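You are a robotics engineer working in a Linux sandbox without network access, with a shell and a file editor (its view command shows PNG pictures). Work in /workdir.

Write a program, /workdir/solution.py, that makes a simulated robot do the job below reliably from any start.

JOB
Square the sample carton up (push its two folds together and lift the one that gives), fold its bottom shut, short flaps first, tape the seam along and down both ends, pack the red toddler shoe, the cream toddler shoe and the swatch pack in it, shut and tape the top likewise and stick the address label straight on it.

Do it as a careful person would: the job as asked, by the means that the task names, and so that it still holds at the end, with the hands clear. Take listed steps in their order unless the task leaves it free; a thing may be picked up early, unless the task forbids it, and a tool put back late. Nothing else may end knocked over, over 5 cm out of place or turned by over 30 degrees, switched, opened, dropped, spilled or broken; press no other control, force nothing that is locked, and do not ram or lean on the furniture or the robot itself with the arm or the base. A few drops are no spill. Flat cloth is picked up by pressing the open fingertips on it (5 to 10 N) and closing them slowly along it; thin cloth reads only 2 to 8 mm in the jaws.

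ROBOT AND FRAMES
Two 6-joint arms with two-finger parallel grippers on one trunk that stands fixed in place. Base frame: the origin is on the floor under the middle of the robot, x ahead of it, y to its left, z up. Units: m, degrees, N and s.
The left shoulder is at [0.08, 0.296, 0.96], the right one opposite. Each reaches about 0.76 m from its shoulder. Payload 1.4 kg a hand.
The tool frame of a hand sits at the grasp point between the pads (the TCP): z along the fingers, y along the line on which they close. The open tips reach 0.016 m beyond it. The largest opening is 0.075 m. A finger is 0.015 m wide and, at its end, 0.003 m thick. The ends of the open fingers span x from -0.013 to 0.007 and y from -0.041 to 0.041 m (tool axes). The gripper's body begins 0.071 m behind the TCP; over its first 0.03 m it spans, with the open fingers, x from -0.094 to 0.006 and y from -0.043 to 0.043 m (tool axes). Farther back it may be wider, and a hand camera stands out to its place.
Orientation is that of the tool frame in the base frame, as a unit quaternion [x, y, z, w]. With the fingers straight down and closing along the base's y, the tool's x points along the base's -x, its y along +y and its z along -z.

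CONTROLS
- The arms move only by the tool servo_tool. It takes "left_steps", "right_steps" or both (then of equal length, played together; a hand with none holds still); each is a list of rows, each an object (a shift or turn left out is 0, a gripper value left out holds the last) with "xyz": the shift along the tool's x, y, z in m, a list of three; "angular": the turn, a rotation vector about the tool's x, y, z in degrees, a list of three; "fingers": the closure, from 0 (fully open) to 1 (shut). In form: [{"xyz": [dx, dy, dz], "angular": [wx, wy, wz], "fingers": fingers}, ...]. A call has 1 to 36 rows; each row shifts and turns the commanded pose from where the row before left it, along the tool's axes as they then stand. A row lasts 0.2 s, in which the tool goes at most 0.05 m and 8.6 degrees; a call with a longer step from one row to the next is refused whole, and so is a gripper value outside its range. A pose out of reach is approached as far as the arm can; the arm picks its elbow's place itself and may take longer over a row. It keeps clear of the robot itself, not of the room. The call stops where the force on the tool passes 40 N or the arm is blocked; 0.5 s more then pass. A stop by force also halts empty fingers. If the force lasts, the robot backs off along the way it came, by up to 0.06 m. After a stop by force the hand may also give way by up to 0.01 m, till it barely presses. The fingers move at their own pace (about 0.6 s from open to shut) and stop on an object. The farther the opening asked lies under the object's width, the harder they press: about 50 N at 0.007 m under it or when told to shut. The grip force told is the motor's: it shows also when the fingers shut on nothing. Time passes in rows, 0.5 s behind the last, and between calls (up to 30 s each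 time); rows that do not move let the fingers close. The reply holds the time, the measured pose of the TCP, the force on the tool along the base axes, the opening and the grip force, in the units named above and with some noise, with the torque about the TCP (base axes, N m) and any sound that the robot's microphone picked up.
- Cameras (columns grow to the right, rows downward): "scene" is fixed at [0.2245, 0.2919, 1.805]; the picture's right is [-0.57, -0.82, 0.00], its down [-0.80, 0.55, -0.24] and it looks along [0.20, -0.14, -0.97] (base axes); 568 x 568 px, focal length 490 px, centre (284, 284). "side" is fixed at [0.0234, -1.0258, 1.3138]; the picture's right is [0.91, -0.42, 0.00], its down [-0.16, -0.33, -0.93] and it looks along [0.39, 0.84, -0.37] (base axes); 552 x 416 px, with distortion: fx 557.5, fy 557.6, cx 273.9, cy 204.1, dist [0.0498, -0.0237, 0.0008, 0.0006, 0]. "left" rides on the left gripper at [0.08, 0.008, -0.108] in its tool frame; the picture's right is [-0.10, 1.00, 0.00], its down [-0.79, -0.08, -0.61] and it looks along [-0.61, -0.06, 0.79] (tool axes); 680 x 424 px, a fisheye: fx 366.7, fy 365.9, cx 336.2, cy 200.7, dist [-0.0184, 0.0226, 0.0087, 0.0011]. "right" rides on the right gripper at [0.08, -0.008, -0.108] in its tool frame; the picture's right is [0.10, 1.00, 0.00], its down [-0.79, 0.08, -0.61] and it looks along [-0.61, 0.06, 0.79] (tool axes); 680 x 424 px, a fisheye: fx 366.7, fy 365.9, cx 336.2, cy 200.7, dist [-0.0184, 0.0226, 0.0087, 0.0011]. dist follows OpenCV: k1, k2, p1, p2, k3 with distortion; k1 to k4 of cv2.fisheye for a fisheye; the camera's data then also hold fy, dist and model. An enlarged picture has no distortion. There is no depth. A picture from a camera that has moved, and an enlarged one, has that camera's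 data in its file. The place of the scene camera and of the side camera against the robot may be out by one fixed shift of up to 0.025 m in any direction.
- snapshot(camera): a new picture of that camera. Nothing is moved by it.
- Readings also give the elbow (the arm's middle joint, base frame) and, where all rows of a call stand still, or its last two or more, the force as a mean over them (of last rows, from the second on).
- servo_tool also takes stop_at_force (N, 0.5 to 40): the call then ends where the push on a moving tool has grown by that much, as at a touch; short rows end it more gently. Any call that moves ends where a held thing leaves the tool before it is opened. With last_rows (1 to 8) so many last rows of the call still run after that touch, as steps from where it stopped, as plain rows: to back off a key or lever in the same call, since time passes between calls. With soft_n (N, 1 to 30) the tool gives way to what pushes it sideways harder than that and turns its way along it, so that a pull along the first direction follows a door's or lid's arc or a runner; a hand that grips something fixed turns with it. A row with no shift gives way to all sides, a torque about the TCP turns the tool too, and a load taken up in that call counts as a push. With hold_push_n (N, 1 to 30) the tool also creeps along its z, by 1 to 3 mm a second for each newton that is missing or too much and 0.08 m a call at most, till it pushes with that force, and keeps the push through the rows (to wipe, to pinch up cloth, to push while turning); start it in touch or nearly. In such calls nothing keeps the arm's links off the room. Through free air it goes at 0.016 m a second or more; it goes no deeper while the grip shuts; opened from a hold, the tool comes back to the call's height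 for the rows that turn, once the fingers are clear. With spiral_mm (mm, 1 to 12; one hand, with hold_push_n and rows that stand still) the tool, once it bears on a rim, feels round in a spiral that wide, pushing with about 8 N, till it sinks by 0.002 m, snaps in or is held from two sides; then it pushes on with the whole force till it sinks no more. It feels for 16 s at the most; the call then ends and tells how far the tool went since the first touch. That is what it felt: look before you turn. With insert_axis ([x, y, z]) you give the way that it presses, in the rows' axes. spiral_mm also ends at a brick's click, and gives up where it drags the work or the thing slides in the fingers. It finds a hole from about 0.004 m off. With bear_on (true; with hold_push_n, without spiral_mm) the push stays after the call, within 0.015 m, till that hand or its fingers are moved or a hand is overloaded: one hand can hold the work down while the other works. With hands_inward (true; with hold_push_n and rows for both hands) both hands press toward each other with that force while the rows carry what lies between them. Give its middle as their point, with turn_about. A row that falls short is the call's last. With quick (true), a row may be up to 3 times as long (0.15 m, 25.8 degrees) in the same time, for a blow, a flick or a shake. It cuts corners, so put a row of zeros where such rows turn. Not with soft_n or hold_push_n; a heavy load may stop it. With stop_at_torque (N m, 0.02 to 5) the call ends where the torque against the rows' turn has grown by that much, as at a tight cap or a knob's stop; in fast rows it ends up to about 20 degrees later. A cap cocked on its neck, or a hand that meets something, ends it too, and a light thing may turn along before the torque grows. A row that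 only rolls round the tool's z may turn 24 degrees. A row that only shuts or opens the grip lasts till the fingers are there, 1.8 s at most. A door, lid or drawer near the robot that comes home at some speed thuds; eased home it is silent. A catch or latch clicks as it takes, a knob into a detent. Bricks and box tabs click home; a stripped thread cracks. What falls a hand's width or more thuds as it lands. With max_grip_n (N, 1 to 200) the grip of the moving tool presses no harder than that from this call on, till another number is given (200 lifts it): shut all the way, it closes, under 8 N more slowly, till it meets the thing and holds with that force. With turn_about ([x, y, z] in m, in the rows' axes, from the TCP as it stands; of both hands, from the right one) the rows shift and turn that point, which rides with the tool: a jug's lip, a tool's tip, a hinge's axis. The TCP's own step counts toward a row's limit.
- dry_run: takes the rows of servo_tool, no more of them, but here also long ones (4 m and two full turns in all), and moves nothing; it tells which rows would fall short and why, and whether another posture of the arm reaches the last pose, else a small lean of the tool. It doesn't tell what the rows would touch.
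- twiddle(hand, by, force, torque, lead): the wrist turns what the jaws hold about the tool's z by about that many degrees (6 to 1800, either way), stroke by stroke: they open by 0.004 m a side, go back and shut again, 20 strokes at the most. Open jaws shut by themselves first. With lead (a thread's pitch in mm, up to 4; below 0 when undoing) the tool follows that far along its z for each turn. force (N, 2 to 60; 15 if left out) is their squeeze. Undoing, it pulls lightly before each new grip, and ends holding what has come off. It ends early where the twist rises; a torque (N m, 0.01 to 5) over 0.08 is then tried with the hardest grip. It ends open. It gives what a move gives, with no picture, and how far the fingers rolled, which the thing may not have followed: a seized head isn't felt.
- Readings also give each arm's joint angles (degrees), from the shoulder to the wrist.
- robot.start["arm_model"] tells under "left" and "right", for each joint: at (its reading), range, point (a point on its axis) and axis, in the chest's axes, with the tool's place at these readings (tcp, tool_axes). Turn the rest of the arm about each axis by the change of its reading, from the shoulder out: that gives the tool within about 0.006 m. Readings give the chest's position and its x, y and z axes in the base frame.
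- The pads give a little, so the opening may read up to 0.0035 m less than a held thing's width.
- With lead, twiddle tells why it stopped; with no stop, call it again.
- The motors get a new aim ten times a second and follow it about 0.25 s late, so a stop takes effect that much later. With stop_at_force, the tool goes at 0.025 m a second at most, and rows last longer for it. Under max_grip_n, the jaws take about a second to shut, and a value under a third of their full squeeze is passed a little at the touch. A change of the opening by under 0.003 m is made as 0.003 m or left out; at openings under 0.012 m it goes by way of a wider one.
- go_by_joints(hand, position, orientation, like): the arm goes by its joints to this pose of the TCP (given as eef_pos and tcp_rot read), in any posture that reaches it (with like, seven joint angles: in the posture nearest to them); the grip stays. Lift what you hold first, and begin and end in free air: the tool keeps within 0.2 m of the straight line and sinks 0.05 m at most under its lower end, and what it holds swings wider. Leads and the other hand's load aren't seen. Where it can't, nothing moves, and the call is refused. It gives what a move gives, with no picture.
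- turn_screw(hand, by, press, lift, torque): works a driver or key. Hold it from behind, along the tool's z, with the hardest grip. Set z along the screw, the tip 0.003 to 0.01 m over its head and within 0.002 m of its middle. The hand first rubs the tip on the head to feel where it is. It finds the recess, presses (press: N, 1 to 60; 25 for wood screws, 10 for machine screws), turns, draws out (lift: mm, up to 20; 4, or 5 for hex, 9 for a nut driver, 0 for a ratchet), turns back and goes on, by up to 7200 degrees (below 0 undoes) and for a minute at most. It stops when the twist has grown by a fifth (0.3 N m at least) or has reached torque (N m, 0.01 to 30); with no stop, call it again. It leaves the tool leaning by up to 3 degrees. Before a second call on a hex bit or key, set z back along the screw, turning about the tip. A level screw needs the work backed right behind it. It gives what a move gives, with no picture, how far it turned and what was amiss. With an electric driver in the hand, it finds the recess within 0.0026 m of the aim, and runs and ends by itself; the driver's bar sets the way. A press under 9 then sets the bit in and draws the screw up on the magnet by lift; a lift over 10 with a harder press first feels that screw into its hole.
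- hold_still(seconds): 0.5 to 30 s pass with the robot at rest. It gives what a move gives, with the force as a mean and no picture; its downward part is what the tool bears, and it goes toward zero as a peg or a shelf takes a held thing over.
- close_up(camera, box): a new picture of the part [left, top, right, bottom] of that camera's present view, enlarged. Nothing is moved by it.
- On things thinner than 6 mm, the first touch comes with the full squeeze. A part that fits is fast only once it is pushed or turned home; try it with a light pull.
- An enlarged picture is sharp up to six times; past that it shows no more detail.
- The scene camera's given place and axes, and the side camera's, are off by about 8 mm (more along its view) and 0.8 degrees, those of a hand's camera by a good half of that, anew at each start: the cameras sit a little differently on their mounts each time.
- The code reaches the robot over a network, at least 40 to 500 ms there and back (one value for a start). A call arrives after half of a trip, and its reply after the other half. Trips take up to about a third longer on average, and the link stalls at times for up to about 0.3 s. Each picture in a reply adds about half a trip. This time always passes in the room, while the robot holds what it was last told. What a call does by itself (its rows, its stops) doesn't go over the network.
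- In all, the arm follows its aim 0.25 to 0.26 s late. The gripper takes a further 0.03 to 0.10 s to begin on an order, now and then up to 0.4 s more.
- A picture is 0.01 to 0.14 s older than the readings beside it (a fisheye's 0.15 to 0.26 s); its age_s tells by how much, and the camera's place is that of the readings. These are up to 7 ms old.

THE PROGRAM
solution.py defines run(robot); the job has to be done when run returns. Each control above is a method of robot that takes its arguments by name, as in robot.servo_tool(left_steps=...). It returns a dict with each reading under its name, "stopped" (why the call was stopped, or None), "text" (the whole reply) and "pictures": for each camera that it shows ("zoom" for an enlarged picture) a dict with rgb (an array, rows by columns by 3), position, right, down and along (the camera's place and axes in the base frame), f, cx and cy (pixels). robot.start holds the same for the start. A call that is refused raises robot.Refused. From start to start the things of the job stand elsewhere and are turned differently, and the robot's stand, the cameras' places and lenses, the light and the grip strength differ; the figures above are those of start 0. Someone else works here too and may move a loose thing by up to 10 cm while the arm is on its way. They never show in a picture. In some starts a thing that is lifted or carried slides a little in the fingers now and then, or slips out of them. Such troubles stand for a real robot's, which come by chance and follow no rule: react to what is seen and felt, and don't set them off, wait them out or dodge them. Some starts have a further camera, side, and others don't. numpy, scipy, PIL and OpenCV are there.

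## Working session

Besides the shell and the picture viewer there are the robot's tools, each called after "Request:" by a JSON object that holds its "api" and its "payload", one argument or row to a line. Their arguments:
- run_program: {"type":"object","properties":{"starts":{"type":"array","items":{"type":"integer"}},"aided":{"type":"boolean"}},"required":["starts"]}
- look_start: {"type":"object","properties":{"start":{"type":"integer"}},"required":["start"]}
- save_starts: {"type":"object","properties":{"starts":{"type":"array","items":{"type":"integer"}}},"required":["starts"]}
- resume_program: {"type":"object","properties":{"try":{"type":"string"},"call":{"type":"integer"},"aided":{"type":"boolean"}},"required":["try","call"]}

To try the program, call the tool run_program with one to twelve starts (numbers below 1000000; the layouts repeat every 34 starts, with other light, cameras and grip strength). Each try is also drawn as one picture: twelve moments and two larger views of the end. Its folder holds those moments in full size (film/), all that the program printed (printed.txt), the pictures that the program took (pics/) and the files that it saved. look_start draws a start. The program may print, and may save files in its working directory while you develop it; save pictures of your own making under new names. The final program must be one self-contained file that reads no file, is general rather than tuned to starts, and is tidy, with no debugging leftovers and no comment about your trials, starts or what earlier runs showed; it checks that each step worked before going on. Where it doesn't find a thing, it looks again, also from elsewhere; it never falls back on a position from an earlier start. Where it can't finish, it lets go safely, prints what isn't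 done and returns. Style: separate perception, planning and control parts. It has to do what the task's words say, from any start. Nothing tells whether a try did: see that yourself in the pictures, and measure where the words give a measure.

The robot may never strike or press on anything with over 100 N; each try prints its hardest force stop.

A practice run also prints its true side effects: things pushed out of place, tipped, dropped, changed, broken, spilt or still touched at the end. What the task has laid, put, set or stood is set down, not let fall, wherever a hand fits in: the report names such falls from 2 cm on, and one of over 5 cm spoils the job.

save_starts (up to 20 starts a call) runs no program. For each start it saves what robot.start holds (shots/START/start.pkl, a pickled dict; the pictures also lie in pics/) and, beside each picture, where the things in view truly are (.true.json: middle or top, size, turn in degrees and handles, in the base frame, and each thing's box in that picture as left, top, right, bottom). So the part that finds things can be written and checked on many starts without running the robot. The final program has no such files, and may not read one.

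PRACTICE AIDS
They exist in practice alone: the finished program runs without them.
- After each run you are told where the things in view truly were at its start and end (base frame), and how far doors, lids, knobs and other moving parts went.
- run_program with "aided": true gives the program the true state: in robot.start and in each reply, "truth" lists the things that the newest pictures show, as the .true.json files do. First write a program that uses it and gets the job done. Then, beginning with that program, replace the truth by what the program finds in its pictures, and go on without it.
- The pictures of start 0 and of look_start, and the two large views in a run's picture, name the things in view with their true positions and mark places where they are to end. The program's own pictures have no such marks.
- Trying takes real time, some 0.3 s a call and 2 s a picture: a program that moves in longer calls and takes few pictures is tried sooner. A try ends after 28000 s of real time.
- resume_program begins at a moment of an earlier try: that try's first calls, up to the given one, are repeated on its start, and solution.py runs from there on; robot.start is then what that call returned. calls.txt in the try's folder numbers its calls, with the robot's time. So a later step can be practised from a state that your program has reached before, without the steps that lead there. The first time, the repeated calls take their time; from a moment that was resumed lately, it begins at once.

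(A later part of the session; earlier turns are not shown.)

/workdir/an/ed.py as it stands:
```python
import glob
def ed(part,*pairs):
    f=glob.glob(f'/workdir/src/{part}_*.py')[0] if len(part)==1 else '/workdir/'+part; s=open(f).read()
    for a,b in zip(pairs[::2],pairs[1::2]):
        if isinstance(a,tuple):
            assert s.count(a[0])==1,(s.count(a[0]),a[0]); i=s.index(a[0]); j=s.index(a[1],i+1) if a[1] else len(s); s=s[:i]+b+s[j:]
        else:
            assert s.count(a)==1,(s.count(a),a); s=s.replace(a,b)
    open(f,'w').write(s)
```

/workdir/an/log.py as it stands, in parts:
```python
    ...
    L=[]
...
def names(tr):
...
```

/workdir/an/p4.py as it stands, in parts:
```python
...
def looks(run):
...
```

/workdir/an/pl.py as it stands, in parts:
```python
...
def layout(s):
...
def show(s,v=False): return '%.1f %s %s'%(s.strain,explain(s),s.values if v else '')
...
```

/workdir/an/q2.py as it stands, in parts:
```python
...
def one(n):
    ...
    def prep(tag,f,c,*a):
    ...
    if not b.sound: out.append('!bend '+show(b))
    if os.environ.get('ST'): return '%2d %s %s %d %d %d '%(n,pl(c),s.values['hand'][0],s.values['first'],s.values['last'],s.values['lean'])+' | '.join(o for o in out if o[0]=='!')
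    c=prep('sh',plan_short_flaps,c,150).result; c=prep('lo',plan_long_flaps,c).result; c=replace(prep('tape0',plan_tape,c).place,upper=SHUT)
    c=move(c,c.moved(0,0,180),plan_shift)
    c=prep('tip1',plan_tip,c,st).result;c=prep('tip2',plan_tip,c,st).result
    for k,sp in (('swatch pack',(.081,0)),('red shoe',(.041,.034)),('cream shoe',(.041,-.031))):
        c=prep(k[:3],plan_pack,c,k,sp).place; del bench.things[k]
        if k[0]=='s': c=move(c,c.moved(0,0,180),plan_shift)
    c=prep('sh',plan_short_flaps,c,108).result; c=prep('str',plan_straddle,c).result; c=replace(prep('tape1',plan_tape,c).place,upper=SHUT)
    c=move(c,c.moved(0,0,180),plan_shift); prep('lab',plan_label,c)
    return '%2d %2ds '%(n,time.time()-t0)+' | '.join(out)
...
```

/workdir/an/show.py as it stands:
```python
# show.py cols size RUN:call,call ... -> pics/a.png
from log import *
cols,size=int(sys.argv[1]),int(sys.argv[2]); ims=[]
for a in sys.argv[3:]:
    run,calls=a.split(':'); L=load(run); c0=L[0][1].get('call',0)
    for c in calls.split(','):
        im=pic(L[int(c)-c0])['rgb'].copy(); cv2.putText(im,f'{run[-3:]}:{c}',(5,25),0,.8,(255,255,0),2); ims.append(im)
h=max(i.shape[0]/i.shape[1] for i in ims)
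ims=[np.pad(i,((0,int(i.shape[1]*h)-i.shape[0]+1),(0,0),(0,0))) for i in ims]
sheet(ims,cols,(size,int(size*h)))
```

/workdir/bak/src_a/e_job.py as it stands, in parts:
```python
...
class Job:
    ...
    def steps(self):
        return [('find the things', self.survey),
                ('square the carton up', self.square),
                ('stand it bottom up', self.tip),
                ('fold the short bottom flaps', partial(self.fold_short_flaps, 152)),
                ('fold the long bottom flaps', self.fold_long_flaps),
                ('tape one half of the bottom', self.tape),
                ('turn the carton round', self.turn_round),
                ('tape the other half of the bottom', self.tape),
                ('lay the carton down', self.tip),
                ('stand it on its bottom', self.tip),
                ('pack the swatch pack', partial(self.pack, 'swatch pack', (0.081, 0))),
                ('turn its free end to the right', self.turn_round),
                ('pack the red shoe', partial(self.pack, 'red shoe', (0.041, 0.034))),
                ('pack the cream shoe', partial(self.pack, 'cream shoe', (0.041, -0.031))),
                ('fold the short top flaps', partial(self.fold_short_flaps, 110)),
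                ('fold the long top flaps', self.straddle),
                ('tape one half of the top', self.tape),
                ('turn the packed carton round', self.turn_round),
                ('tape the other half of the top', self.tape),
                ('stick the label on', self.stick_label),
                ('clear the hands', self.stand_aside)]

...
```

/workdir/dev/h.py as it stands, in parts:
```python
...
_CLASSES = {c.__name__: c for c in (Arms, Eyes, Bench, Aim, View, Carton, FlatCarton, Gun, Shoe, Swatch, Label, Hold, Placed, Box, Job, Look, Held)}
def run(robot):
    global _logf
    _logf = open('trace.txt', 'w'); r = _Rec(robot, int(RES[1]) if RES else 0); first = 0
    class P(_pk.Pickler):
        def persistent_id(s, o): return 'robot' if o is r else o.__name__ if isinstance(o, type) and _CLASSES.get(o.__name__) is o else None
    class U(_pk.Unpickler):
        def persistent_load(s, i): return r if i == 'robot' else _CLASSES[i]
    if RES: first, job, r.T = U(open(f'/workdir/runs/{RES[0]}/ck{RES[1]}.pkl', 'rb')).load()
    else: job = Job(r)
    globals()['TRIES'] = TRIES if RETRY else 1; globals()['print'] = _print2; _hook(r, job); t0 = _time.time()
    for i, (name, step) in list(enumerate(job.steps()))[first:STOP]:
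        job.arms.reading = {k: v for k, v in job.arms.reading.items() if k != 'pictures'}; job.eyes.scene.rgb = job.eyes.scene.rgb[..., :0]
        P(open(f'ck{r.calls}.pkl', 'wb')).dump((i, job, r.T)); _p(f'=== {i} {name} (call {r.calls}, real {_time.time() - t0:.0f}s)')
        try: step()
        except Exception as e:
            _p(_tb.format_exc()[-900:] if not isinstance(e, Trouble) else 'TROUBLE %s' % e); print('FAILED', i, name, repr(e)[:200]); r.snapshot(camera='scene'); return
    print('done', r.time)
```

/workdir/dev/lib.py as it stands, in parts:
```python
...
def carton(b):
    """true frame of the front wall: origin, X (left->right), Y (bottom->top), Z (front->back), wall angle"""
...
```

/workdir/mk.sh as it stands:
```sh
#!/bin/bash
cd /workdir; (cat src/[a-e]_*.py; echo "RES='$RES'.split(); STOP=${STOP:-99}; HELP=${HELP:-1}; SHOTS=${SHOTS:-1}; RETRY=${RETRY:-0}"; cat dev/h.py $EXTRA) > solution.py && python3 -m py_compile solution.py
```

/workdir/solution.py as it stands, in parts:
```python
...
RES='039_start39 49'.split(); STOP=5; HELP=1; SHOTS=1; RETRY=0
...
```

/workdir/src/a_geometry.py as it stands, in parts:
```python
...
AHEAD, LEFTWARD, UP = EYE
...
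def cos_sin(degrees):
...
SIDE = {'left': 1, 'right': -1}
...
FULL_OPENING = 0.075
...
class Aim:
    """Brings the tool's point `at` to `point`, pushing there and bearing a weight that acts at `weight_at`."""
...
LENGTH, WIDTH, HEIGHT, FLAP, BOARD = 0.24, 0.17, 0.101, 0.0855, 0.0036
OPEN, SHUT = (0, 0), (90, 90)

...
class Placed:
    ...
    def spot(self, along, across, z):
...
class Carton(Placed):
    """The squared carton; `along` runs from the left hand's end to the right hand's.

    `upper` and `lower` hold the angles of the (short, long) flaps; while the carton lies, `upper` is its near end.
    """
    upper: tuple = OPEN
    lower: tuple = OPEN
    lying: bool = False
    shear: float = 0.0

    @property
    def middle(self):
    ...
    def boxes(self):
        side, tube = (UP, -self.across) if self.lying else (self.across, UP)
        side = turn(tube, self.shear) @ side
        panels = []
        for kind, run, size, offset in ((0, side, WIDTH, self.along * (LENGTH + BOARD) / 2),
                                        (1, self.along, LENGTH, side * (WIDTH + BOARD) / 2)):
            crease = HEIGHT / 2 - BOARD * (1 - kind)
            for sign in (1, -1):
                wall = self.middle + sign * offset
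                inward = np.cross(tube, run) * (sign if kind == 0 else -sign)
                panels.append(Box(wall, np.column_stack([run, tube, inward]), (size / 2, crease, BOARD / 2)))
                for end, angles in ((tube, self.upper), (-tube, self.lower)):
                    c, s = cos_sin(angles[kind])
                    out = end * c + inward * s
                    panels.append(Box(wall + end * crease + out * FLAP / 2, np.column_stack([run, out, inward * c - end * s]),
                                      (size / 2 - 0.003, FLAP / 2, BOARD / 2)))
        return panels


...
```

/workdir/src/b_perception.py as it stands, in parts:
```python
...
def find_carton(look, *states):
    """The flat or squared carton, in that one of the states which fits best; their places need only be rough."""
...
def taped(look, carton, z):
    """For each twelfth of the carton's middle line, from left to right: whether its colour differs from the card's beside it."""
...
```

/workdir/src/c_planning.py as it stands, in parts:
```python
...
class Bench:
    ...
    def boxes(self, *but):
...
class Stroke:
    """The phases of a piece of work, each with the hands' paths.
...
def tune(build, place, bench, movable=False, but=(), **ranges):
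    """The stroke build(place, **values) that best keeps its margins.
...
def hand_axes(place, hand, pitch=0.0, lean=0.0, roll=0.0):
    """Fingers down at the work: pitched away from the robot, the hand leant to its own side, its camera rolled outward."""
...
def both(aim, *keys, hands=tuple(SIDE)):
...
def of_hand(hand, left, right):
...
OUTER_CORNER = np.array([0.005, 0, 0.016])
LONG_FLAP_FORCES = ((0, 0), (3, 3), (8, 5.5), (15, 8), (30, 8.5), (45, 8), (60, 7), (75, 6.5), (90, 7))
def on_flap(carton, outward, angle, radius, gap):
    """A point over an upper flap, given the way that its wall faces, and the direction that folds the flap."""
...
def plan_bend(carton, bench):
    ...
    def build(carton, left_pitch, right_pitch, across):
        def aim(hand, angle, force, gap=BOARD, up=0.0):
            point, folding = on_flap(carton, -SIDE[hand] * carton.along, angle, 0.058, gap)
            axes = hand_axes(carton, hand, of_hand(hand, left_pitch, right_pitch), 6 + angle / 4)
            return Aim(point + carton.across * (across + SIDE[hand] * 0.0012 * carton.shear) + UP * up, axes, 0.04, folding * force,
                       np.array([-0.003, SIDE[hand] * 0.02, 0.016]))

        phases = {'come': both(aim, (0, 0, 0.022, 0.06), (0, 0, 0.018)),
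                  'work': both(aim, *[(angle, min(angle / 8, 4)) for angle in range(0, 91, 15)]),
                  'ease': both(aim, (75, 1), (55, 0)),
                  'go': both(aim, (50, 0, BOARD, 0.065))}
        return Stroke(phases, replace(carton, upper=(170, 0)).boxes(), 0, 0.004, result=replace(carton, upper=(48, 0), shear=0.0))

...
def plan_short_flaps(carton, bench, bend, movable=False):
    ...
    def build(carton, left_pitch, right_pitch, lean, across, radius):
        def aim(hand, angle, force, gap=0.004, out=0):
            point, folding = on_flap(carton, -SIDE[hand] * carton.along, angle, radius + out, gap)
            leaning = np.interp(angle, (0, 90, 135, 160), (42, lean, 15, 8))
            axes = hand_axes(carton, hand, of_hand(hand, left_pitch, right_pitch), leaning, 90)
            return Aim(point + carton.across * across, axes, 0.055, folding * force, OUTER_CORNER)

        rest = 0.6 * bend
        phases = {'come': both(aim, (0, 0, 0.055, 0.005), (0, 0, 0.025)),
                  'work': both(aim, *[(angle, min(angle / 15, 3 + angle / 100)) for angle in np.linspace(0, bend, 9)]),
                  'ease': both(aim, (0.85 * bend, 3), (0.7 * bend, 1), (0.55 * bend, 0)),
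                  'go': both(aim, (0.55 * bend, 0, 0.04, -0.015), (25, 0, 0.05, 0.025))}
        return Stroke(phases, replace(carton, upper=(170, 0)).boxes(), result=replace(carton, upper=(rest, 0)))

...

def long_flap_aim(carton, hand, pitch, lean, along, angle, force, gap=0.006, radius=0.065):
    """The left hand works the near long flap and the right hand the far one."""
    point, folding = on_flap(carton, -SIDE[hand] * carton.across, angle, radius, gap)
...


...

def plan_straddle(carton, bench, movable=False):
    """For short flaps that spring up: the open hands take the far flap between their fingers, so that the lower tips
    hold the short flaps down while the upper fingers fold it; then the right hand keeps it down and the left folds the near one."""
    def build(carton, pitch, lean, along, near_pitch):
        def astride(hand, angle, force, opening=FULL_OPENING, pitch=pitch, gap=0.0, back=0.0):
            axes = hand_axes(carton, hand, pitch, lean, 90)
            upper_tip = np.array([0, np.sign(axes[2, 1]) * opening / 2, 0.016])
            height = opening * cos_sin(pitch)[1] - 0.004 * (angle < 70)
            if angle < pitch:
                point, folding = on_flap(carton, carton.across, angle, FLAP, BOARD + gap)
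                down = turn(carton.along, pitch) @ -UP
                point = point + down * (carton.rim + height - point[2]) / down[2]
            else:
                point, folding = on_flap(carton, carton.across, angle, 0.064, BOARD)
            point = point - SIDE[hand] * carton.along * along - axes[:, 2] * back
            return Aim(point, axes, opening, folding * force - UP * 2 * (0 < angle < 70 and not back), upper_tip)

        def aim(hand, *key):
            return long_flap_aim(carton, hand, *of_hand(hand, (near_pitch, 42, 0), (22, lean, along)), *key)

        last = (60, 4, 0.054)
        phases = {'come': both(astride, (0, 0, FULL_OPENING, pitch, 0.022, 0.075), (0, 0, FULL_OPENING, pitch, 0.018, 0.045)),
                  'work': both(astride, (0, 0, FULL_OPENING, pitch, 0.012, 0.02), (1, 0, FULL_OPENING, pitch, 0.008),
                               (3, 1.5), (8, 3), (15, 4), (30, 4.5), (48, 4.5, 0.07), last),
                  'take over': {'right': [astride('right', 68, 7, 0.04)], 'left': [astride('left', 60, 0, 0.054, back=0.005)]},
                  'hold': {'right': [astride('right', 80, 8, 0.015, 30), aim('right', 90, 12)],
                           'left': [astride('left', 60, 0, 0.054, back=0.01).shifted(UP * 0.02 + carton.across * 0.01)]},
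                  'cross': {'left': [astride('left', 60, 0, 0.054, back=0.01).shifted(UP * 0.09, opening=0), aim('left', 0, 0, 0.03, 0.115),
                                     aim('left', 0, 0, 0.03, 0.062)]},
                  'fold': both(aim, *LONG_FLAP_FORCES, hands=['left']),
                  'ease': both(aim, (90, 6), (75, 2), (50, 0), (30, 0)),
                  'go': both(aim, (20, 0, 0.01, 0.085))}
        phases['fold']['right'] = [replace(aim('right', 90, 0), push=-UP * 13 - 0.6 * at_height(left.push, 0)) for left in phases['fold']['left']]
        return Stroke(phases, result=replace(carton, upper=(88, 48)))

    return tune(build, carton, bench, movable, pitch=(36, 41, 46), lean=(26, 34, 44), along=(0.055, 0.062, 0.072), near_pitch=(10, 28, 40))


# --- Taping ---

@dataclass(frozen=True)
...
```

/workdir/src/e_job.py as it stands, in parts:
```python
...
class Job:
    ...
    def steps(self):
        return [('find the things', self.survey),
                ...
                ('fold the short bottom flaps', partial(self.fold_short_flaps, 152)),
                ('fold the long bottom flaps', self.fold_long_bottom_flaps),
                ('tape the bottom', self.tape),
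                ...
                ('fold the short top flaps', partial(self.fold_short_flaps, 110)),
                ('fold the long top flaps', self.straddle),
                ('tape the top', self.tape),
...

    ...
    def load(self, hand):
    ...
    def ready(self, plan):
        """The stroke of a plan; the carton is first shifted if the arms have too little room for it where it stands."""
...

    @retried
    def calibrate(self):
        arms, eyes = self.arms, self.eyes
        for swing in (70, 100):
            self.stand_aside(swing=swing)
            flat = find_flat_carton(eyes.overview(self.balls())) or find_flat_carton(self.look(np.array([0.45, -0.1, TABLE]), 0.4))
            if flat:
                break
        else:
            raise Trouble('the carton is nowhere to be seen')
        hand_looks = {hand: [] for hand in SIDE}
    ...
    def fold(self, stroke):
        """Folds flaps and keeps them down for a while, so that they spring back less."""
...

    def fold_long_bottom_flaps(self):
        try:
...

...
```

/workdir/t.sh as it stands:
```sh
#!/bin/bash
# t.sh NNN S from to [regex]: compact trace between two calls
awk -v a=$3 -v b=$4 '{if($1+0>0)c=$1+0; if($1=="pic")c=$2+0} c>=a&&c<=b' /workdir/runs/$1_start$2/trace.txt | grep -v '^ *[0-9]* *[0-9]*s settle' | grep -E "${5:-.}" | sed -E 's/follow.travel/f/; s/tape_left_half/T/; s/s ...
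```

```bash
cd /workdir/an; (python3 q2.py > /tmp/q2.txt 2>&1 &); cd /workdir; ./t.sh 039 48 85 120 | cut -c1-130 | tail -24; cd an; python3 show.py 1 600 039_start48:113
```

```text
101 roll.T.ROUND l[5 4 -6]f8 c[375 -99 876] h-104 t-89 w92 b:97,96,90,90 H[-51 15 14] rip
102 roll.T.ROUND l[7 4 -4]f8 c[375 -99 876] h-104 t-89 w92 b:97,96,90,90 H[-51 17 13] 
103 T.ROUND.EASE l[4 0 -2] r[-6 0 -2]f15 c[375 -99 876] h-104 t-89 w92 b:97,96,90,90 H[-55 18 14] 
104 T.ROUND.CUT l[-1 -3 0] c[375 -99 876] h-104 t-89 w92 b:97,96,90,90 H[-55 19 14] snap
105 T.ROUND.GO l[0 -1 -2] c[375 -99 876] h-104 t-89 w92 b:97,96,90,90 H[-53 17 13] 
106 T.ROUND.RELEASE r[0 -1 -3] c[375 -99 876] h-103 t-89 w92 b:97,96,90,90 H[-54 16 13] 
107 f.come l[1 2 1] c[375 -99 876] h-104 t-89 w92 b:97,96,90,90 H[-42 16 19] 
108 come.put_back.T.ROUND l[0 0 -1] c[375 -99 876] h-104 t-89 w92 b:97,96,90,90 H[-41 15 18] 
109 put_back.T.ROUND l[-5 3 -3] c[375 -99 876] h-104 t-89 w92 b:97,96,90,90 H[-43 15 17] 
 pic 110  left
111 grip left 0.055 -> 0.0548 ('red tape gun', True, 'in tool', '[-56 11 11]', 'at', '[518 167 769]', 5.0, 0)
112 put_back.T.ROUND l[5 0 12] c[375 -99 876] h-104 t-89 w92 b:97,96,90,90 
 pic 113 
 SEE carton 0.3s [381 -98] -104.4 err [5 0] -0.4 shear 2 
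!! Trying again: the tape does not cover the seam.
114 draw_back.let_go.tape l[1 0 7] r[0 1 1] c[375 -99 876] h-104 t-89 w92 b:97,96,90,90 
115 f.aside l[1 3 -2] r[1 -3 0] c[224 -217 876] h0 t-89 w92 b:-,96,-,- 
 pic 116 
 SEE carton 0.2s [381 -98] -104.4 err [156 119] 75.6 shear 2 BAD
117 f.aside l[-1 -3 -1] c[224 -217 876] h0 t-89 w92 b:-,96,-,- 
 pic 118 
 SEE gun [526 168] 5.2 err [8 1] 0.2 
119 f.come l[0 1 2] r[-3 5 3] c[375 -99 876] h-104 t-89 w92 b:97,96,90,90 
120 come.handle l[-4 -3 2] r[3 -2 0] c[375 -99 876] h-104 t-89 w92 b:97,96,90,90 
```

View /workdir/pics/a.png

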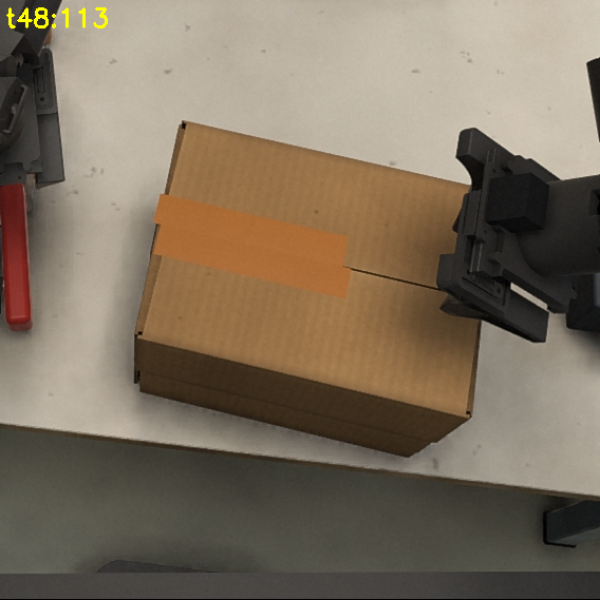

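```bash
cd /workdir/an; cat p4.py | head -40; cat pl.py | head -40; cat log.py | head -30
```

```text
from p2 import *
from p2 import _true_carton
def looks(run):
    L=load(run); T={}; white=None
    m=re.search(r'CAL \S+ \[(.*?)\]',open(f'/workdir/runs/{run}/trace.txt').read())
    for i,e in enumerate(L):
        F=names(e[2].get('truth')); T.update(F)
        if e[0]=='snapshot' and e[1]['camera']=='scene': white=table_white(View(pic(e)))
        if e[0]=='close_up': yield i,(lambda e=e,w=white:Look(View(pic(e)),w)),_true_carton(T,F)
if __name__=='__main__':
  for run,S in (('038_start46',{65:(OPEN,OPEN),119:(SHUT,OPEN),128:(SHUT,OPEN),180:(SHUT,OPEN),189:(OPEN,SHUT,True),198:(OPEN,SHUT)}),('038_start39',{64:(OPEN,OPEN)}),('038_start37',{66:(OPEN,OPEN)}),('038_start34',{62:(OPEN,OPEN)})):
    for i,lk,c in looks(run):
        if i not in S: continue
        lk=lk(); t=Carton(c[1],wrap(heading_of(c[2][:,0])+90,180)-90,*S[i]); t0=time.time(); f=find_carton(lk,t); print(run,i,dd(f,t),f and round(f.shear),c[3],round(time.time()-t0,1))
        f=f or t; z=TABLE+(.177 if f.lying else .187)
        g=lambda im,a,o:np.median(lk.at(im,[f.spot(a,b,z) for b in o])); A=(np.arange(12)-5.5)*.02
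        if i>100:
          for im in (lk.red,lk.yellow): print('    ',np.round([g(im,a,(-.014,-.008,.008,.014))-g(im,a,(-.04,-.034,.034,.04)) for a in A],2))
          print('     bright',np.percentile(lk.at(lk.bright,[f.spot(a,b,z) for a in np.linspace(-.11,.11,23) for b in np.linspace(-.04,.04,5)]),[10,30,50,70,90]).round(2))
import os; os.environ['OMP_NUM_THREADS']=os.environ['OPENBLAS_NUM_THREADS']='1'
from log import *
import json,time
M=src('a','b','c'); globals().update({k:v for k,v in M.__dict__.items() if k[0]!='_'})
LAY=json.load(open('/workdir/an/layouts.json'))
def layout(s):
    d=LAY[str(s)]; P=lambda C,k,o=0:C(np.array(d[k][0]),d[k][1]+o)
    return P(FlatCarton,'flat'),Bench(tuple(d['edge']),{'gun':P(Gun,'red tape gun'),'label':P(Label,'address label',-90),'red shoe':P(Shoe,'red shoe'),'cream shoe':P(Shoe,'cream shoe'),'swatch pack':P(Swatch,'swatch pack')})
_tune=M.tune
def tune2(build,place,bench,movable=False,but=(),**r):
    last={}
    def b2(p,**v): last.update(v); return build(p,**v)
    s=_tune(b2,place,bench,movable,but,**r); s.values={k:round(float(v),3 if abs(v)<1.01 else 0) for k,v in last.items()}; s.values.update(getattr(build,'keywords',{})); s.bench=bench; s.but=but; return s
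M.tune=tune2
_rep=M.replace
def rep2(o,**k):
    n=_rep(o,**k)
    if hasattr(o,'values'): n.values,n.bench,n.but=o.values,o.bench,o.but
    return n
M.replace=rep2
def explain(s,lim=.6):
    names=[n for n,p in s.phases.items() for i in range(max(len(x) for x in p.values()))]; out=[]; arms=[]
    def add(tag,v):
        if v.max()>lim: out.append('%s@%s %.1f'%(tag,names[v.argmax()],v.max()))
    for h,t in s.tracks().items():
        q,sl=inverse(h,np.array([a.tcp for a in t]),np.array([a.axes for a in t])); b=arm_balls(h,q,[a.opening for a in t]); i=sl.argmin()
        m=np.minimum(q[i]-JOINT_LOW,JOINT_HIGH-q[i]); add(h[0]+':'+('q%d=%d'%(m.argmin()+1,q[i][m.argmin()]) if m.min()<=sl[i]+1e-6 else 'reach'),1-sl/JOINT_MARGIN)
        for n,th in s.bench.things.items():
            if n not in s.but: add(h[0]+':'+n,1-gap_to_boxes(b,th.boxes())/CLEARANCE)
        add(h[0]+':back',1-gap_to_boxes(b,s.bench.boxes()[:1])/CLEARANCE); add(h[0]+':work',1-(gap_to_boxes(b[:,s.bare:],s.work)+s.snug)/CLEARANCE); add(h[0]+':rt',1-gap_to_robot_and_table(b)/CLEARANCE)
        arms.append(arm_balls(h,q,[a.opening for a in t],s.load if h=='left' else NO_BALLS))
    if len(arms)==2: add('arms',1-(gap_between(*arms)-.004)/CLEARANCE)
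    out+=['gap%d %.1f'%(i,1-g/CLEARANCE) for i,g in enumerate(s.gaps) if 1-g/CLEARANCE>lim]
    return ' '.join(out)
def pl(p): return '(%.2f %.2f %d)'%(*p.centre[:2],p.heading)
def show(s,v=False): return '%.1f %s %s'%(s.strain,explain(s),s.values if v else '')
def pmap(f,L):
    import multiprocessing as mp
    with mp.Pool(2) as p:
        for r in p.imap(f,L): print(r,flush=True)
import pickle,cv2,numpy as np,sys
np.set_printoptions(precision=4,suppress=True,linewidth=170)
def load(run):
    L=[]
    with open(f'/workdir/runs/{run}/log.pkl','rb') as f:
        while True:
            try: L.append(pickle.load(f))
            except Exception: break
    return L
def pic(e):
    p=dict(list(e[2]['pictures'].values())[0]); p['rgb']=cv2.imdecode(p['rgb'],1); return p
def names(tr):
    T={}
    for t in tr or []:
        n=t['name']
        if n=='toddler shoe': n='red shoe' if t['size'][2]<0.0445 else 'cream shoe'
        T[n.replace('sample carton ','')]=t
    return T
def sheet(ims,cols,size,out='/workdir/pics/a.png'):
    ims=[cv2.resize(np.ascontiguousarray(i),size,interpolation=cv2.INTER_AREA) for i in ims]; ims+=[ims[0]*0]*(-len(ims)%cols)
    cv2.imwrite(out,np.vstack([np.hstack(ims[i:i+cols]) for i in range(0,len(ims),cols)])[...,::-1])
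def src(*parts):
    import glob,types
    m=types.ModuleType('sol'); sys.modules['sol']=m
    for p in parts:
        f=glob.glob(f'/workdir/src/{p}_*.py')[0]; exec(compile(open(f).read(),f,'exec'),m.__dict__)
    return m
```

```bash
cd /workdir/an; cat > /tmp/x.py <<'E'
from p4 import *
for i,lk,c in looks('039_start48'):
    if i==113:
        lk=lk(); t=Carton(c[1],-104,SHUT,OPEN); f=find_carton(lk,t); print(f, taped(lk,f,f.top))
E
PYTHONPATH=. python3 /tmp/x.py; cat /tmp/q2.txt; grep -h "out of reach" /workdir/runs/04*/printed.txt /workdir/runs/03*/printed.txt | head -5
```

```text
 0 23s tape0 1.8>(0.42 -0.09 -91) | x4 | tape1 2.0>(0.48 -0.09 -109) | sk 1 15
 1 46s sh 0.9>(0.36 -0.12 -109) | tip1 2.9>(0.37 -0.12 -95) | swa 0.9>(0.37 -0.11 -62) | sh 2.8>(0.37 -0.11 -115) | tape1 0.9>(0.43 -0.18 -114) | lab 0.8>(0.41 -0.16 -104) | sk 1 14
 2 28s sq 1.2>(0.47 -0.14 -82) | tape0 2.2>(0.40 -0.12 -93) | swa 1.6>(0.38 -0.08 -92) | tape1 2.4>(0.43 -0.17 -109) | sk 1 15
 3 40s sq 25.2>(0.42 -0.15 -114) | tape0 2.2>(0.39 -0.13 -94) | tape1 1.6>(0.44 -0.19 -110) | lab 2.2>(0.41 -0.15 -119) | sk 1 4
 4 29s sq 1.2>(0.47 -0.08 -97) | sh 0.9>(0.47 -0.04 -88) | swa 1.0>(0.45 -0.01 -92) | tape1 1.7>(0.50 -0.06 -105) | sk 1 -2
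 5 27s tape0 2.1>(0.40 -0.12 -93) | swa 1.4>(0.38 -0.08 -91) | tape1 2.4>(0.44 -0.15 -112) | sk 1 11
 6 24s sq 1.1>(0.33 -0.13 -91) | tape0 2.2>(0.40 -0.12 -93) | swa 1.1>(0.38 -0.08 -62) | sh 2.4>(0.38 -0.08 -115) | sk 1 3
 7 38s sq 1.7>(0.46 -0.06 -85) | tape0 2.0>(0.42 -0.09 -91) | tape1 1.8>(0.47 -0.16 -107) | lab 1.7>(0.44 -0.13 -97) | sk 1 0
 8 34s tape0 2.0>(0.42 -0.10 -91) | red 1.1>(0.39 -0.04 -60) | sh 1.8>(0.39 -0.04 -80) | tape1 4.6>(0.45 -0.10 -113) | x2 | !lab 1.1 r:rt@reach 1.1  | sk 1 10
Trying again: left hand out of reach, approached as far as the arm can: row 4 (row 4: the arm would meet the robot's body; short by 0.007 m and 0.0 degrees).
Trying again: left hand out of reach, approached as far as the arm can: row 4 (row 4: the arm would meet the robot's body; short by 0.003 m and 0.0 degrees).
Trying again: left hand out of reach, approached as far as the arm can: row 4 (row 4: the arm would meet the robot's body; short by 0.006 m and 0.0 degrees).
FAILED 11 pack the cream shoe Blocked("left hand out of reach, approached as far as the arm can: row 4 (row 4: the arm would meet the robot's body; short by 0.003 m and 0.0 degrees)")
Trying again: right hand out of reach, approached as far as the arm can: row 5 (row 5: the arm would meet the robot's body; short by 0.015 m and 4.0 degrees).Traceback (most recent call last):
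  File "/tmp/x.py", line 1, in <module>
    from p4 import *
  File "/workdir/an/p4.py", line 1, in <module>
    from p2 import *
  File "/workdir/an/p2.py", line 2, in <module>
    from log import *
  File "/workdir/an/log.py", line 1, in <module>
    import pickle,cv2,numpy as np,sys
ModuleNotFoundError: No module named 'cv2'
```

```bash
cd /workdir/an; cat > /workdir/py.sh <<'E'
#!/bin/bash
cd /workdir/an; cat > /workdir/an/_tmp$$.py; python3 _tmp$$.py "$@"; rm -f _tmp$$.py
E
chmod +x /workdir/py.sh; /workdir/py.sh < /tmp/x.py
```

```text
Carton(centre=array([ 0.3567, -0.0908,  0.8763]), heading=np.float64(-104.24485493720489), upper=(90, 90), lower=(0, 0), lying=False, shear=0.0) [np.True_, np.True_, np.True_, np.True_, np.True_, np.True_, np.True_, np.False_, np.False_, np.False_, np.True_, np.True_]
```

```bash
cd /workdir; RES="039_start41 427" RETRY=0 ./mk.sh; tail -n +10 /tmp/q2.txt | grep -o '^ *[0-9]*\|![^|]*\|\[mv[^]]*\]' | tr '\n' ' '
```

```text
(no output)
```

Request:
{"api": "resume_program", "payload": {
  "try": "039_start41",
  "call": 427,
  "aided": true
}}

```text
start 41: the program ran to its end; ended at 1110 s after 14 calls; force stops 0; side effects: parcel left top is still touched; parcel front top is still touched; picture: runs/047_start41/film.png
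truly, at the start (base frame, m): toddler shoe middle [0.395, 0.512, 0.762], turned -162.0 degrees; sample carton inside top [0.405, 0.054, 0.828], turned -84.0 degrees; toddler shoe middle [0.423, 0.388, 0.763], turned -142.0 degrees; swatch pack middle [0.622, 0.432, 0.752], turned -39.0 degrees; address label middle [0.586, -0.396, 0.815], turned -77.0 degrees; sample carton front bottom flap middle [0.356, 0.049, 0.742], turned to 0.0 degrees (shut 90.0, open 0.0); sample carton back bottom flap middle [0.373, -0.12, 0.752], turned to 0.0 degrees (shut 90.0, open 0.0); sample carton left bottom flap middle [0.356, 0.084, 0.749], turned to 0.0 degrees (shut 90.0, open 0.0); sample carton right bottom flap middle [0.38, -0.155, 0.745], turned to -0.0 degrees (shut 90.0, open 0.0); sample carton back wall middle [0.466, -0.111, 0.752], turned to 178.0 degrees (shut 90.0, open 0.0); sample carton left wall middle [0.446, 0.093, 0.749], turned to 2.0 degrees (shut 90.0, open 0.0); sample carton right wall middle [0.47, -0.146, 0.745], turned to 2.0 degrees (shut 90.0, open 0.0); red tape gun middle [0.495, 0.226, 0.769], turned 16.0 degrees; sample carton front top flap middle [0.543, 0.068, 0.742], turned to 0.0 degrees (shut 90.0, open 0.0); sample carton left top flap middle [0.535, 0.102, 0.749], turned to 0.0 degrees (shut 90.0, open 0.0); sample carton back top flap middle [0.559, -0.101, 0.752], turned to 0.0 degrees (shut 90.0, open 0.0)
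truly, at the end (base frame, m): sample carton middle [0.46, -0.075, 0.792], turned -89.0 degrees; toddler shoe middle [0.407, -0.103, 0.768], turned 86.0 degrees; sample carton inside top [0.373, -0.076, 0.748], turned -89.0 degrees; toddler shoe middle [0.345, -0.113, 0.768], turned 86.0 degrees; swatch pack middle [0.372, -0.005, 0.76], turned 90.0 degrees; address label middle [0.586, -0.396, 0.815], turned -77.0 degrees; sample carton front top flap middle [0.446, -0.075, 0.884], turned to 18.8 degrees (shut 90.0, open 0.0); sample carton left top flap middle [0.371, 0.005, 0.837], turned to 92.3 degrees (shut 90.0, open 0.0); sample carton right top flap middle [0.375, -0.153, 0.842], turned to 85.8 degrees (shut 90.0, open 0.0); sample carton left wall middle [0.371, 0.048, 0.792], turned to 91.1 degrees (shut 90.0, open 0.0); sample carton right wall middle [0.375, -0.196, 0.792], turned to 91.1 degrees (shut 90.0, open 0.0); sample carton left bottom flap middle [0.371, 0.005, 0.746], turned to 89.9 degrees (shut 90.0, open 0.0); sample carton front bottom flap middle [0.417, -0.075, 0.742], turned to 90.1 degrees (shut 90.0, open 0.0); sample carton right bottom flap middle [0.375, -0.153, 0.746], turned to 89.9 degrees (shut 90.0, open 0.0); sample carton back top flap middle [0.286, -0.073, 0.886], turned to -0.6 degrees (shut 90.0, open 0.0); sample carton back bottom flap middle [0.33, -0.073, 0.742], turned to 90.1 degrees (shut 90.0, open 0.0)
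truly, parts that move: sample carton front bottom flap turns from 90 (shut) to 0 (open) degrees: 0 at the start, 0 to 90.4 on the way, 90.1 at the end; sample carton back bottom flap turns from 90 (shut) to 0 (open) degrees: 0 at the start, 0 to 90.3 on the way, 90.1 at the end; sample carton left bottom flap turns from 90 (shut) to 0 (open) degrees: 0 at the start, 0 to 146.3 on the way, 89.9 at the end; sample carton right bottom flap turns from 90 (shut) to 0 (open) degrees: -0 at the start, -0 to 153 on the way, 89.9 at the end; sample carton back wall turns from 90 (shut) to 0 (open) degrees: 178 at the start, 45 to 178 on the way, 88.9 at the end; sample carton left wall turns from 90 (shut) to 0 (open) degrees: 2 at the start, 2 to 135 on the way, 91.1 at the end; sample carton right wall turns from 90 (shut) to 0 (open) degrees: 2 at the start, 2 to 135 on the way, 91.1 at the end; sample carton front top flap turns from 90 (shut) to 0 (open) degrees: 0 at the start, 0 to 20.2 on the way, 18.8 at the end
FAILED 13 fold the long top flaps Blocked('stopped in row 4 (right hand): the held thing left the tool; the commanded pose is now the measured one')
```

```bash
cd /workdir; ./t.sh 047 41 0 999 | cut -c1-150; tail -n +10 /tmp/q2.txt | grep -o '^ *[0-9]\+\|![^|]*\|\[mv[^]]*\]' | tr '\n' ' '
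```

```text
=== 12 fold the short top flaps (call 427, real 0s)
 PLAN strain 0.00
428 f.come l[-2 1 -2] r[-1 0 -3] c[440 -73 792] h-88 t89 w91 b:89,89,-,- 
429 come.fold l[0 2 -1] r[2 0 4] c[440 -73 792] h-88 t89 w91 b:89,89,-,- 
431 fold.WORK l[0 -9 0]f4 r[-1 12 -3]f4 c[440 -73 792] h-88 t89 w91 b:89,89,-,90 t:109,109,1,0 
433 fold.EASE l[-2 0 3] r[1 2 0] c[440 -73 792] h-88 t89 w91 b:89,89,-,90 t:66,66,1,0 
434 fold.GO l[-2 0 3] r[-1 1 -2] c[440 -73 792] h-88 t89 w91 b:89,89,-,90 t:66,66,1,0 
 pic 435 
 SEE carton 0.1s [437 -69] -88.4 err [-3 4] -0.2 
=== 13 fold the long top flaps (call 435, real 41s)
 PLAN strain 0.00
436 f.come l[1 0 -2] r[1 0 -3] c[440 -73 792] h-88 t89 w91 b:89,89,90,- t:66,66,1,0 
437 come.fold l[0 -1 -1] r[1 -2 -1] c[440 -73 792] h-88 t89 w91 b:89,89,90,- t:66,66,1,0 
439 fold.WORK l[4 1 4]f5 r[3 1 4]f5 c[374 -74 792] h-88 t90 w91 b:89,89,90,90 t:95,95,20,0 
440 fold.TAKE OVER r[0 0 0] l[0 0 0] c[374 -74 792] h-89 t89 w91 b:89,89,90,90 t:93,86,20,0 
TROUBLE stopped in row 4 (right hand): the held thing left the tool; the commanded pose is now the measured one
!! FAILED 13 fold the long top flaps Blocked('stopped in row 4 (right hand): the held thing left the tool; the commanded pose is now the measured one'
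 pic 441  scene
 9 10 11 12 13 14 15 16 17 18 19 20 21 22 23 24 25 26 [mv 0.8 r:back@go 0.8 ] 27 28 29 30 31 32 33 
```

View /workdir/runs/047_start41/film.png

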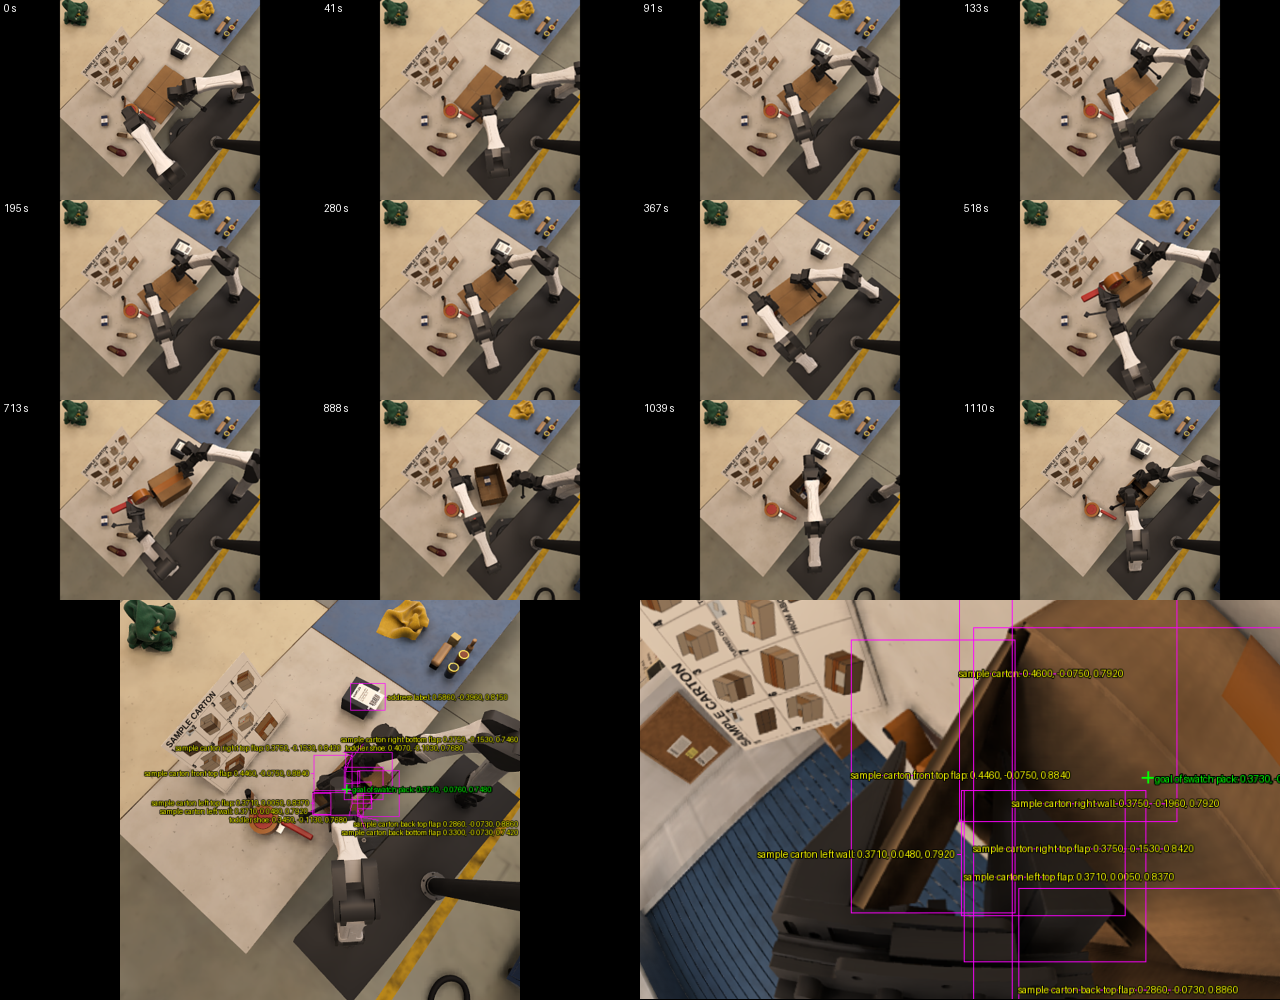

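```bash
cd /workdir; ls runs/047_start41 runs/047_start41/film runs/047_start41/pics dev; ./py.sh <<'E'
from pl import *
L=load('047_start41')
for i in range(10,14):
    r=L[i][2]; print(427+i,len(L[i][1].get('left_steps',[])),[ (np.round(r[h+'_eef_pos'],3),r[h+'_grip_width'],r[h+'_gripper_force'],r[h+'_contact_force']) for h in ('left','right')])
flat,bench=layout(7); c=Carton(np.array([.374,-.074,0]),-88.4,(66,0),SHUT)
print([k for k in L[0][2]['pictures']])
for i in (8,10,11,12): print({k:v['centre'] for k,v in names(L[i][2]['truth']).items() if 'wall' in k})
E
```

```text
dev:
cal.py
cal2.py
e1.py
e10a.py
e11a.py
e2.py
e3.py
e4.py
e5.py
e6.py
e6a.py
e7.py
e7a.py
e8.py
e8a.py
e9a.py
h.py
lib.py
pl.py
rec.py
x.py
x1.py
x2.py
xlabel.py

runs/047_start41:
calls.txt
ck427.pkl
ck435.pkl
film
film.png
log.pkl
pics
printed.txt
see.pkl
solution.py
trace.txt

runs/047_start41/film:
00_0s.png
01_41s.png
02_91s.png
03_133s.png
04_195s.png
05_280s.png
06_367s.png
07_518s.png
08_713s.png
09_888s.png
10_1039s.png
11_1110s.png

runs/047_start41/pics:
481_zoom.json
481_zoom.png
489_zoom.json
489_zoom.png
496_scene.json
496_scene.png
437 4 [(array([0.511, 0.014, 0.919]), 0.0749, 0.0, [-3.4, 1.1, 0.3]), (array([ 0.524, -0.164,  0.896]), 0.0749, 0.0, [-3.1, -1.2, 0.7])]
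438 0 [(array([0.511, 0.014, 0.919]), 0.0749, 0.1, [-2.0, 1.3, 0.1]), (array([ 0.526, -0.166,  0.897]), 0.0749, 0.1, [-2.7, -0.5, -0.4])]
439 16 [(array([ 0.429, -0.016,  0.882]), 0.0548, 1.4, [2.5, -1.4, 6.4]), (array([ 0.444, -0.144,  0.86 ]), 0.0554, 1.3, [0.1, -0.9, 9.4])]
440 4 [(array([ 0.431, -0.014,  0.888]), 0.0551, 0.2, [1.1, -0.1, 0.3]), (array([ 0.452, -0.145,  0.866]), 0.0413, 0.5, [0.8, -0.8, 0.7])]
['zoom']
{'left wall': [0.436, 0.049, 0.792], 'right wall': [0.443, -0.195, 0.792], 'back wall': [0.353, -0.074, 0.792]}
{'left wall': [0.436, 0.049, 0.792], 'right wall': [0.443, -0.195, 0.792], 'back wall': [0.353, -0.074, 0.792]}
{'left wall': [0.436, 0.049, 0.792], 'right wall': [0.443, -0.195, 0.792], 'back wall': [0.353, -0.074, 0.792]}
{'right wall': [0.377, -0.196, 0.792], 'left wall': [0.372, 0.048, 0.792]}
```

```bash
cd /workdir; cp -r src bak/src_c8a; ./py.sh <<'E'
from ed import ed
ed('a','OPEN, SHUT = (0, 0), (90, 90)','OPEN, SHUT = (0, 0, 0), (90, 90, 90)',
 'angles of the (short, long) flaps','angles of the (short, near, far) flaps',
 'cos_sin(angles[kind])','cos_sin(angles[kind * (1 + (sign > 0))])')
s=open('/workdir/src/c_planning.py').read().replace('upper=(170, 0)','upper=(170, 0, 0)').replace('upper=(48, 0)','upper=(48, 0, 0)').replace('upper=(rest, 0)','upper=(rest, 0, 0)'); open('/workdir/src/c_planning.py','w').write(s)
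ed('c',('def long_flap_aim','# --- Taping ---'),'''def plan_straddle(carton, bench, movable=False):
    """For short flaps that spring up: the lower fingertips hold them down while the closing jaws fold the far flap over them."""
    def build(carton, first, last, lean, along):
        def aim(hand, pitch, opening, force=0.0, back=0.0, inward=0.024):
            axes = hand_axes(carton, hand, pitch, lean, 90)
            lower_tip = OUTER_CORNER - LEFTWARD * np.sign(axes[2, 1]) * (opening / 2 + 0.002)
            point = carton.spot(-SIDE[hand] * along, WIDTH / 2 - inward, carton.rim - 0.003) - axes[:, 2] * back
            return Aim(point, axes, opening, -UP * force, lower_tip)

        phases = {'come': both(aim, (first, FULL_OPENING, 0, 0.09, 0.004), (first, FULL_OPENING, 0, 0.055, 0.008)),
                  'hold': both(aim, (first, FULL_OPENING, 0, 0.025), (first, FULL_OPENING, 5)),
                  'work': both(aim, *zip(np.linspace(first, last, 9), np.linspace(0.07, 0.012, 9), np.linspace(5.5, 7.5, 9))),
                  'ease': both(aim, (last - 8, 0.018, 5), (first, 0.026, 3), (first, 0.034, 0, 0.01)),
                  'go': both(aim, (first, 0.034, 0, 0.11))}
        return Stroke(phases, replace(carton, upper=(100, 0, 100)).boxes(), snug=0.01, result=replace(carton, upper=(85, 0, 34)))

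    return tune(build, carton, bench, movable, first=(37, 41, 44), last=(54, 60, 62), lean=(36, 41, 48), along=(0.083, 0.086, 0.09))


def plan_long_flaps(carton, bench, movable=False):
    """The left hand folds the near long flap and the right one the far flap at once, so that their pushes balance."""
    def build(carton, left_pitch, right_pitch, left_lean, right_lean, along):
        def aim(hand, angle, force, gap=0.006, radius=0.065):
            if hand == 'right' and carton.upper[2] > carton.upper[1] and (force or not angle):
                angle = np.interp(angle, (0, 15, 45, 90), (32, 54, 64, 90))
            point, folding = on_flap(carton, -SIDE[hand] * carton.across, angle, radius, gap)
            axes = hand_axes(carton, hand, of_hand(hand, left_pitch, right_pitch) - angle / 12, of_hand(hand, left_lean, right_lean), 90)
            return Aim(point - SIDE[hand] * carton.along * along, axes, push=folding * force)

        phases = {'come': both(aim, (0, 0, 0.03, 0.1), (0, 0, 0.025, 0.062)),
                  'work': both(aim, *LONG_FLAP_FORCES),
                  'ease': both(aim, (75, 2), (50, 0), (30, 0)),
                  'go': both(aim, (20, 0, 0.01, 0.085))}
        return Stroke(phases, result=replace(carton, upper=(90, 50, 50)))

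    return tune(build, carton, bench, movable, left_pitch=(10, 30, 40), right_pitch=(0, 12, 28, 2), left_lean=(30, 42, 50),
                right_lean=(25, 42, 50), along=(0, 0, 0.012, 2))


''')
ed('e',('    def fold_long_bottom_flaps','    # --- Taping ---'),'''    @retried
    def fold_long_flaps(self):
        if self.carton.upper[0] < 88:
            self.fold(self.ready(plan_straddle))
        if not self.carton.upper[1]:
            stroke = self.ready(plan_long_flaps)
            self.carton = replace(self.carton, upper=(85, *self.carton.upper[1:]))
            self.fold(stroke)

''','self.fold_long_bottom_flaps','self.fold_long_flaps',"top flaps', self.straddle","top flaps', self.fold_long_flaps")
ed('dev/h.py',"    else: job = Job(r)\n","""    else: job = Job(r)
    for k in ('carton', 'station'):
        c = getattr(job, k)
        if isinstance(c, Carton) and len(c.upper) == 2: setattr(job, k, replace(c, upper=c.upper + c.upper[1:], lower=c.lower + c.lower[1:]))
    for k, v in vars(Job(r) if not RES else _blank_job()).items(): vars(job).setdefault(k, v)
""","def run(robot):","""def _blank_job():
    G = globals(); A, E = Arms, Eyes; G['Arms'] = G['Eyes'] = lambda r: None
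    j = Job(None); G['Arms'], G['Eyes'] = A, E; return j
def run(robot):""")
ed('an/q2.py',"c=prep('str',plan_straddle,c).result;","c=prep('str',plan_straddle,c).result; c=prep('lo',plan_long_flaps,c).result;")
from pl import *
for n,p in ((7,(.44,-.073,-88)),(0,(.42,-.09,-91)),(1,(.37,-.11,-95)),(2,(.38,-.08,-92))):
    flat,bench=layout(n); c=Carton(np.array([p[0],p[1],0]),p[2],(66,0,0),SHUT)
    s=plan_straddle(c,bench); print(show(s,1)); print(show(plan_long_flaps(s.result,bench),1))
E
RES="039_start41 427" RETRY=0 ./mk.sh
```

```text
0.0  {'first': 41.0, 'last': 60.0, 'lean': 41.0, 'along': 0.086}
0.0  {'left_pitch': 35.0, 'right_pitch': 11.0, 'left_lean': 44.0, 'right_lean': 45.0, 'along': 0.0}
0.0  {'first': 41.0, 'last': 60.0, 'lean': 41.0, 'along': 0.086}
0.0  {'left_pitch': 35.0, 'right_pitch': 11.0, 'left_lean': 44.0, 'right_lean': 45.0, 'along': 0.0}
0.0  {'first': 41.0, 'last': 60.0, 'lean': 41.0, 'along': 0.086}
0.0  {'left_pitch': 35.0, 'right_pitch': 11.0, 'left_lean': 44.0, 'right_lean': 45.0, 'along': 0.0}
0.0  {'first': 41.0, 'last': 60.0, 'lean': 41.0, 'along': 0.086}
0.0  {'left_pitch': 35.0, 'right_pitch': 11.0, 'left_lean': 44.0, 'right_lean': 45.0, 'along': 0.0}
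```

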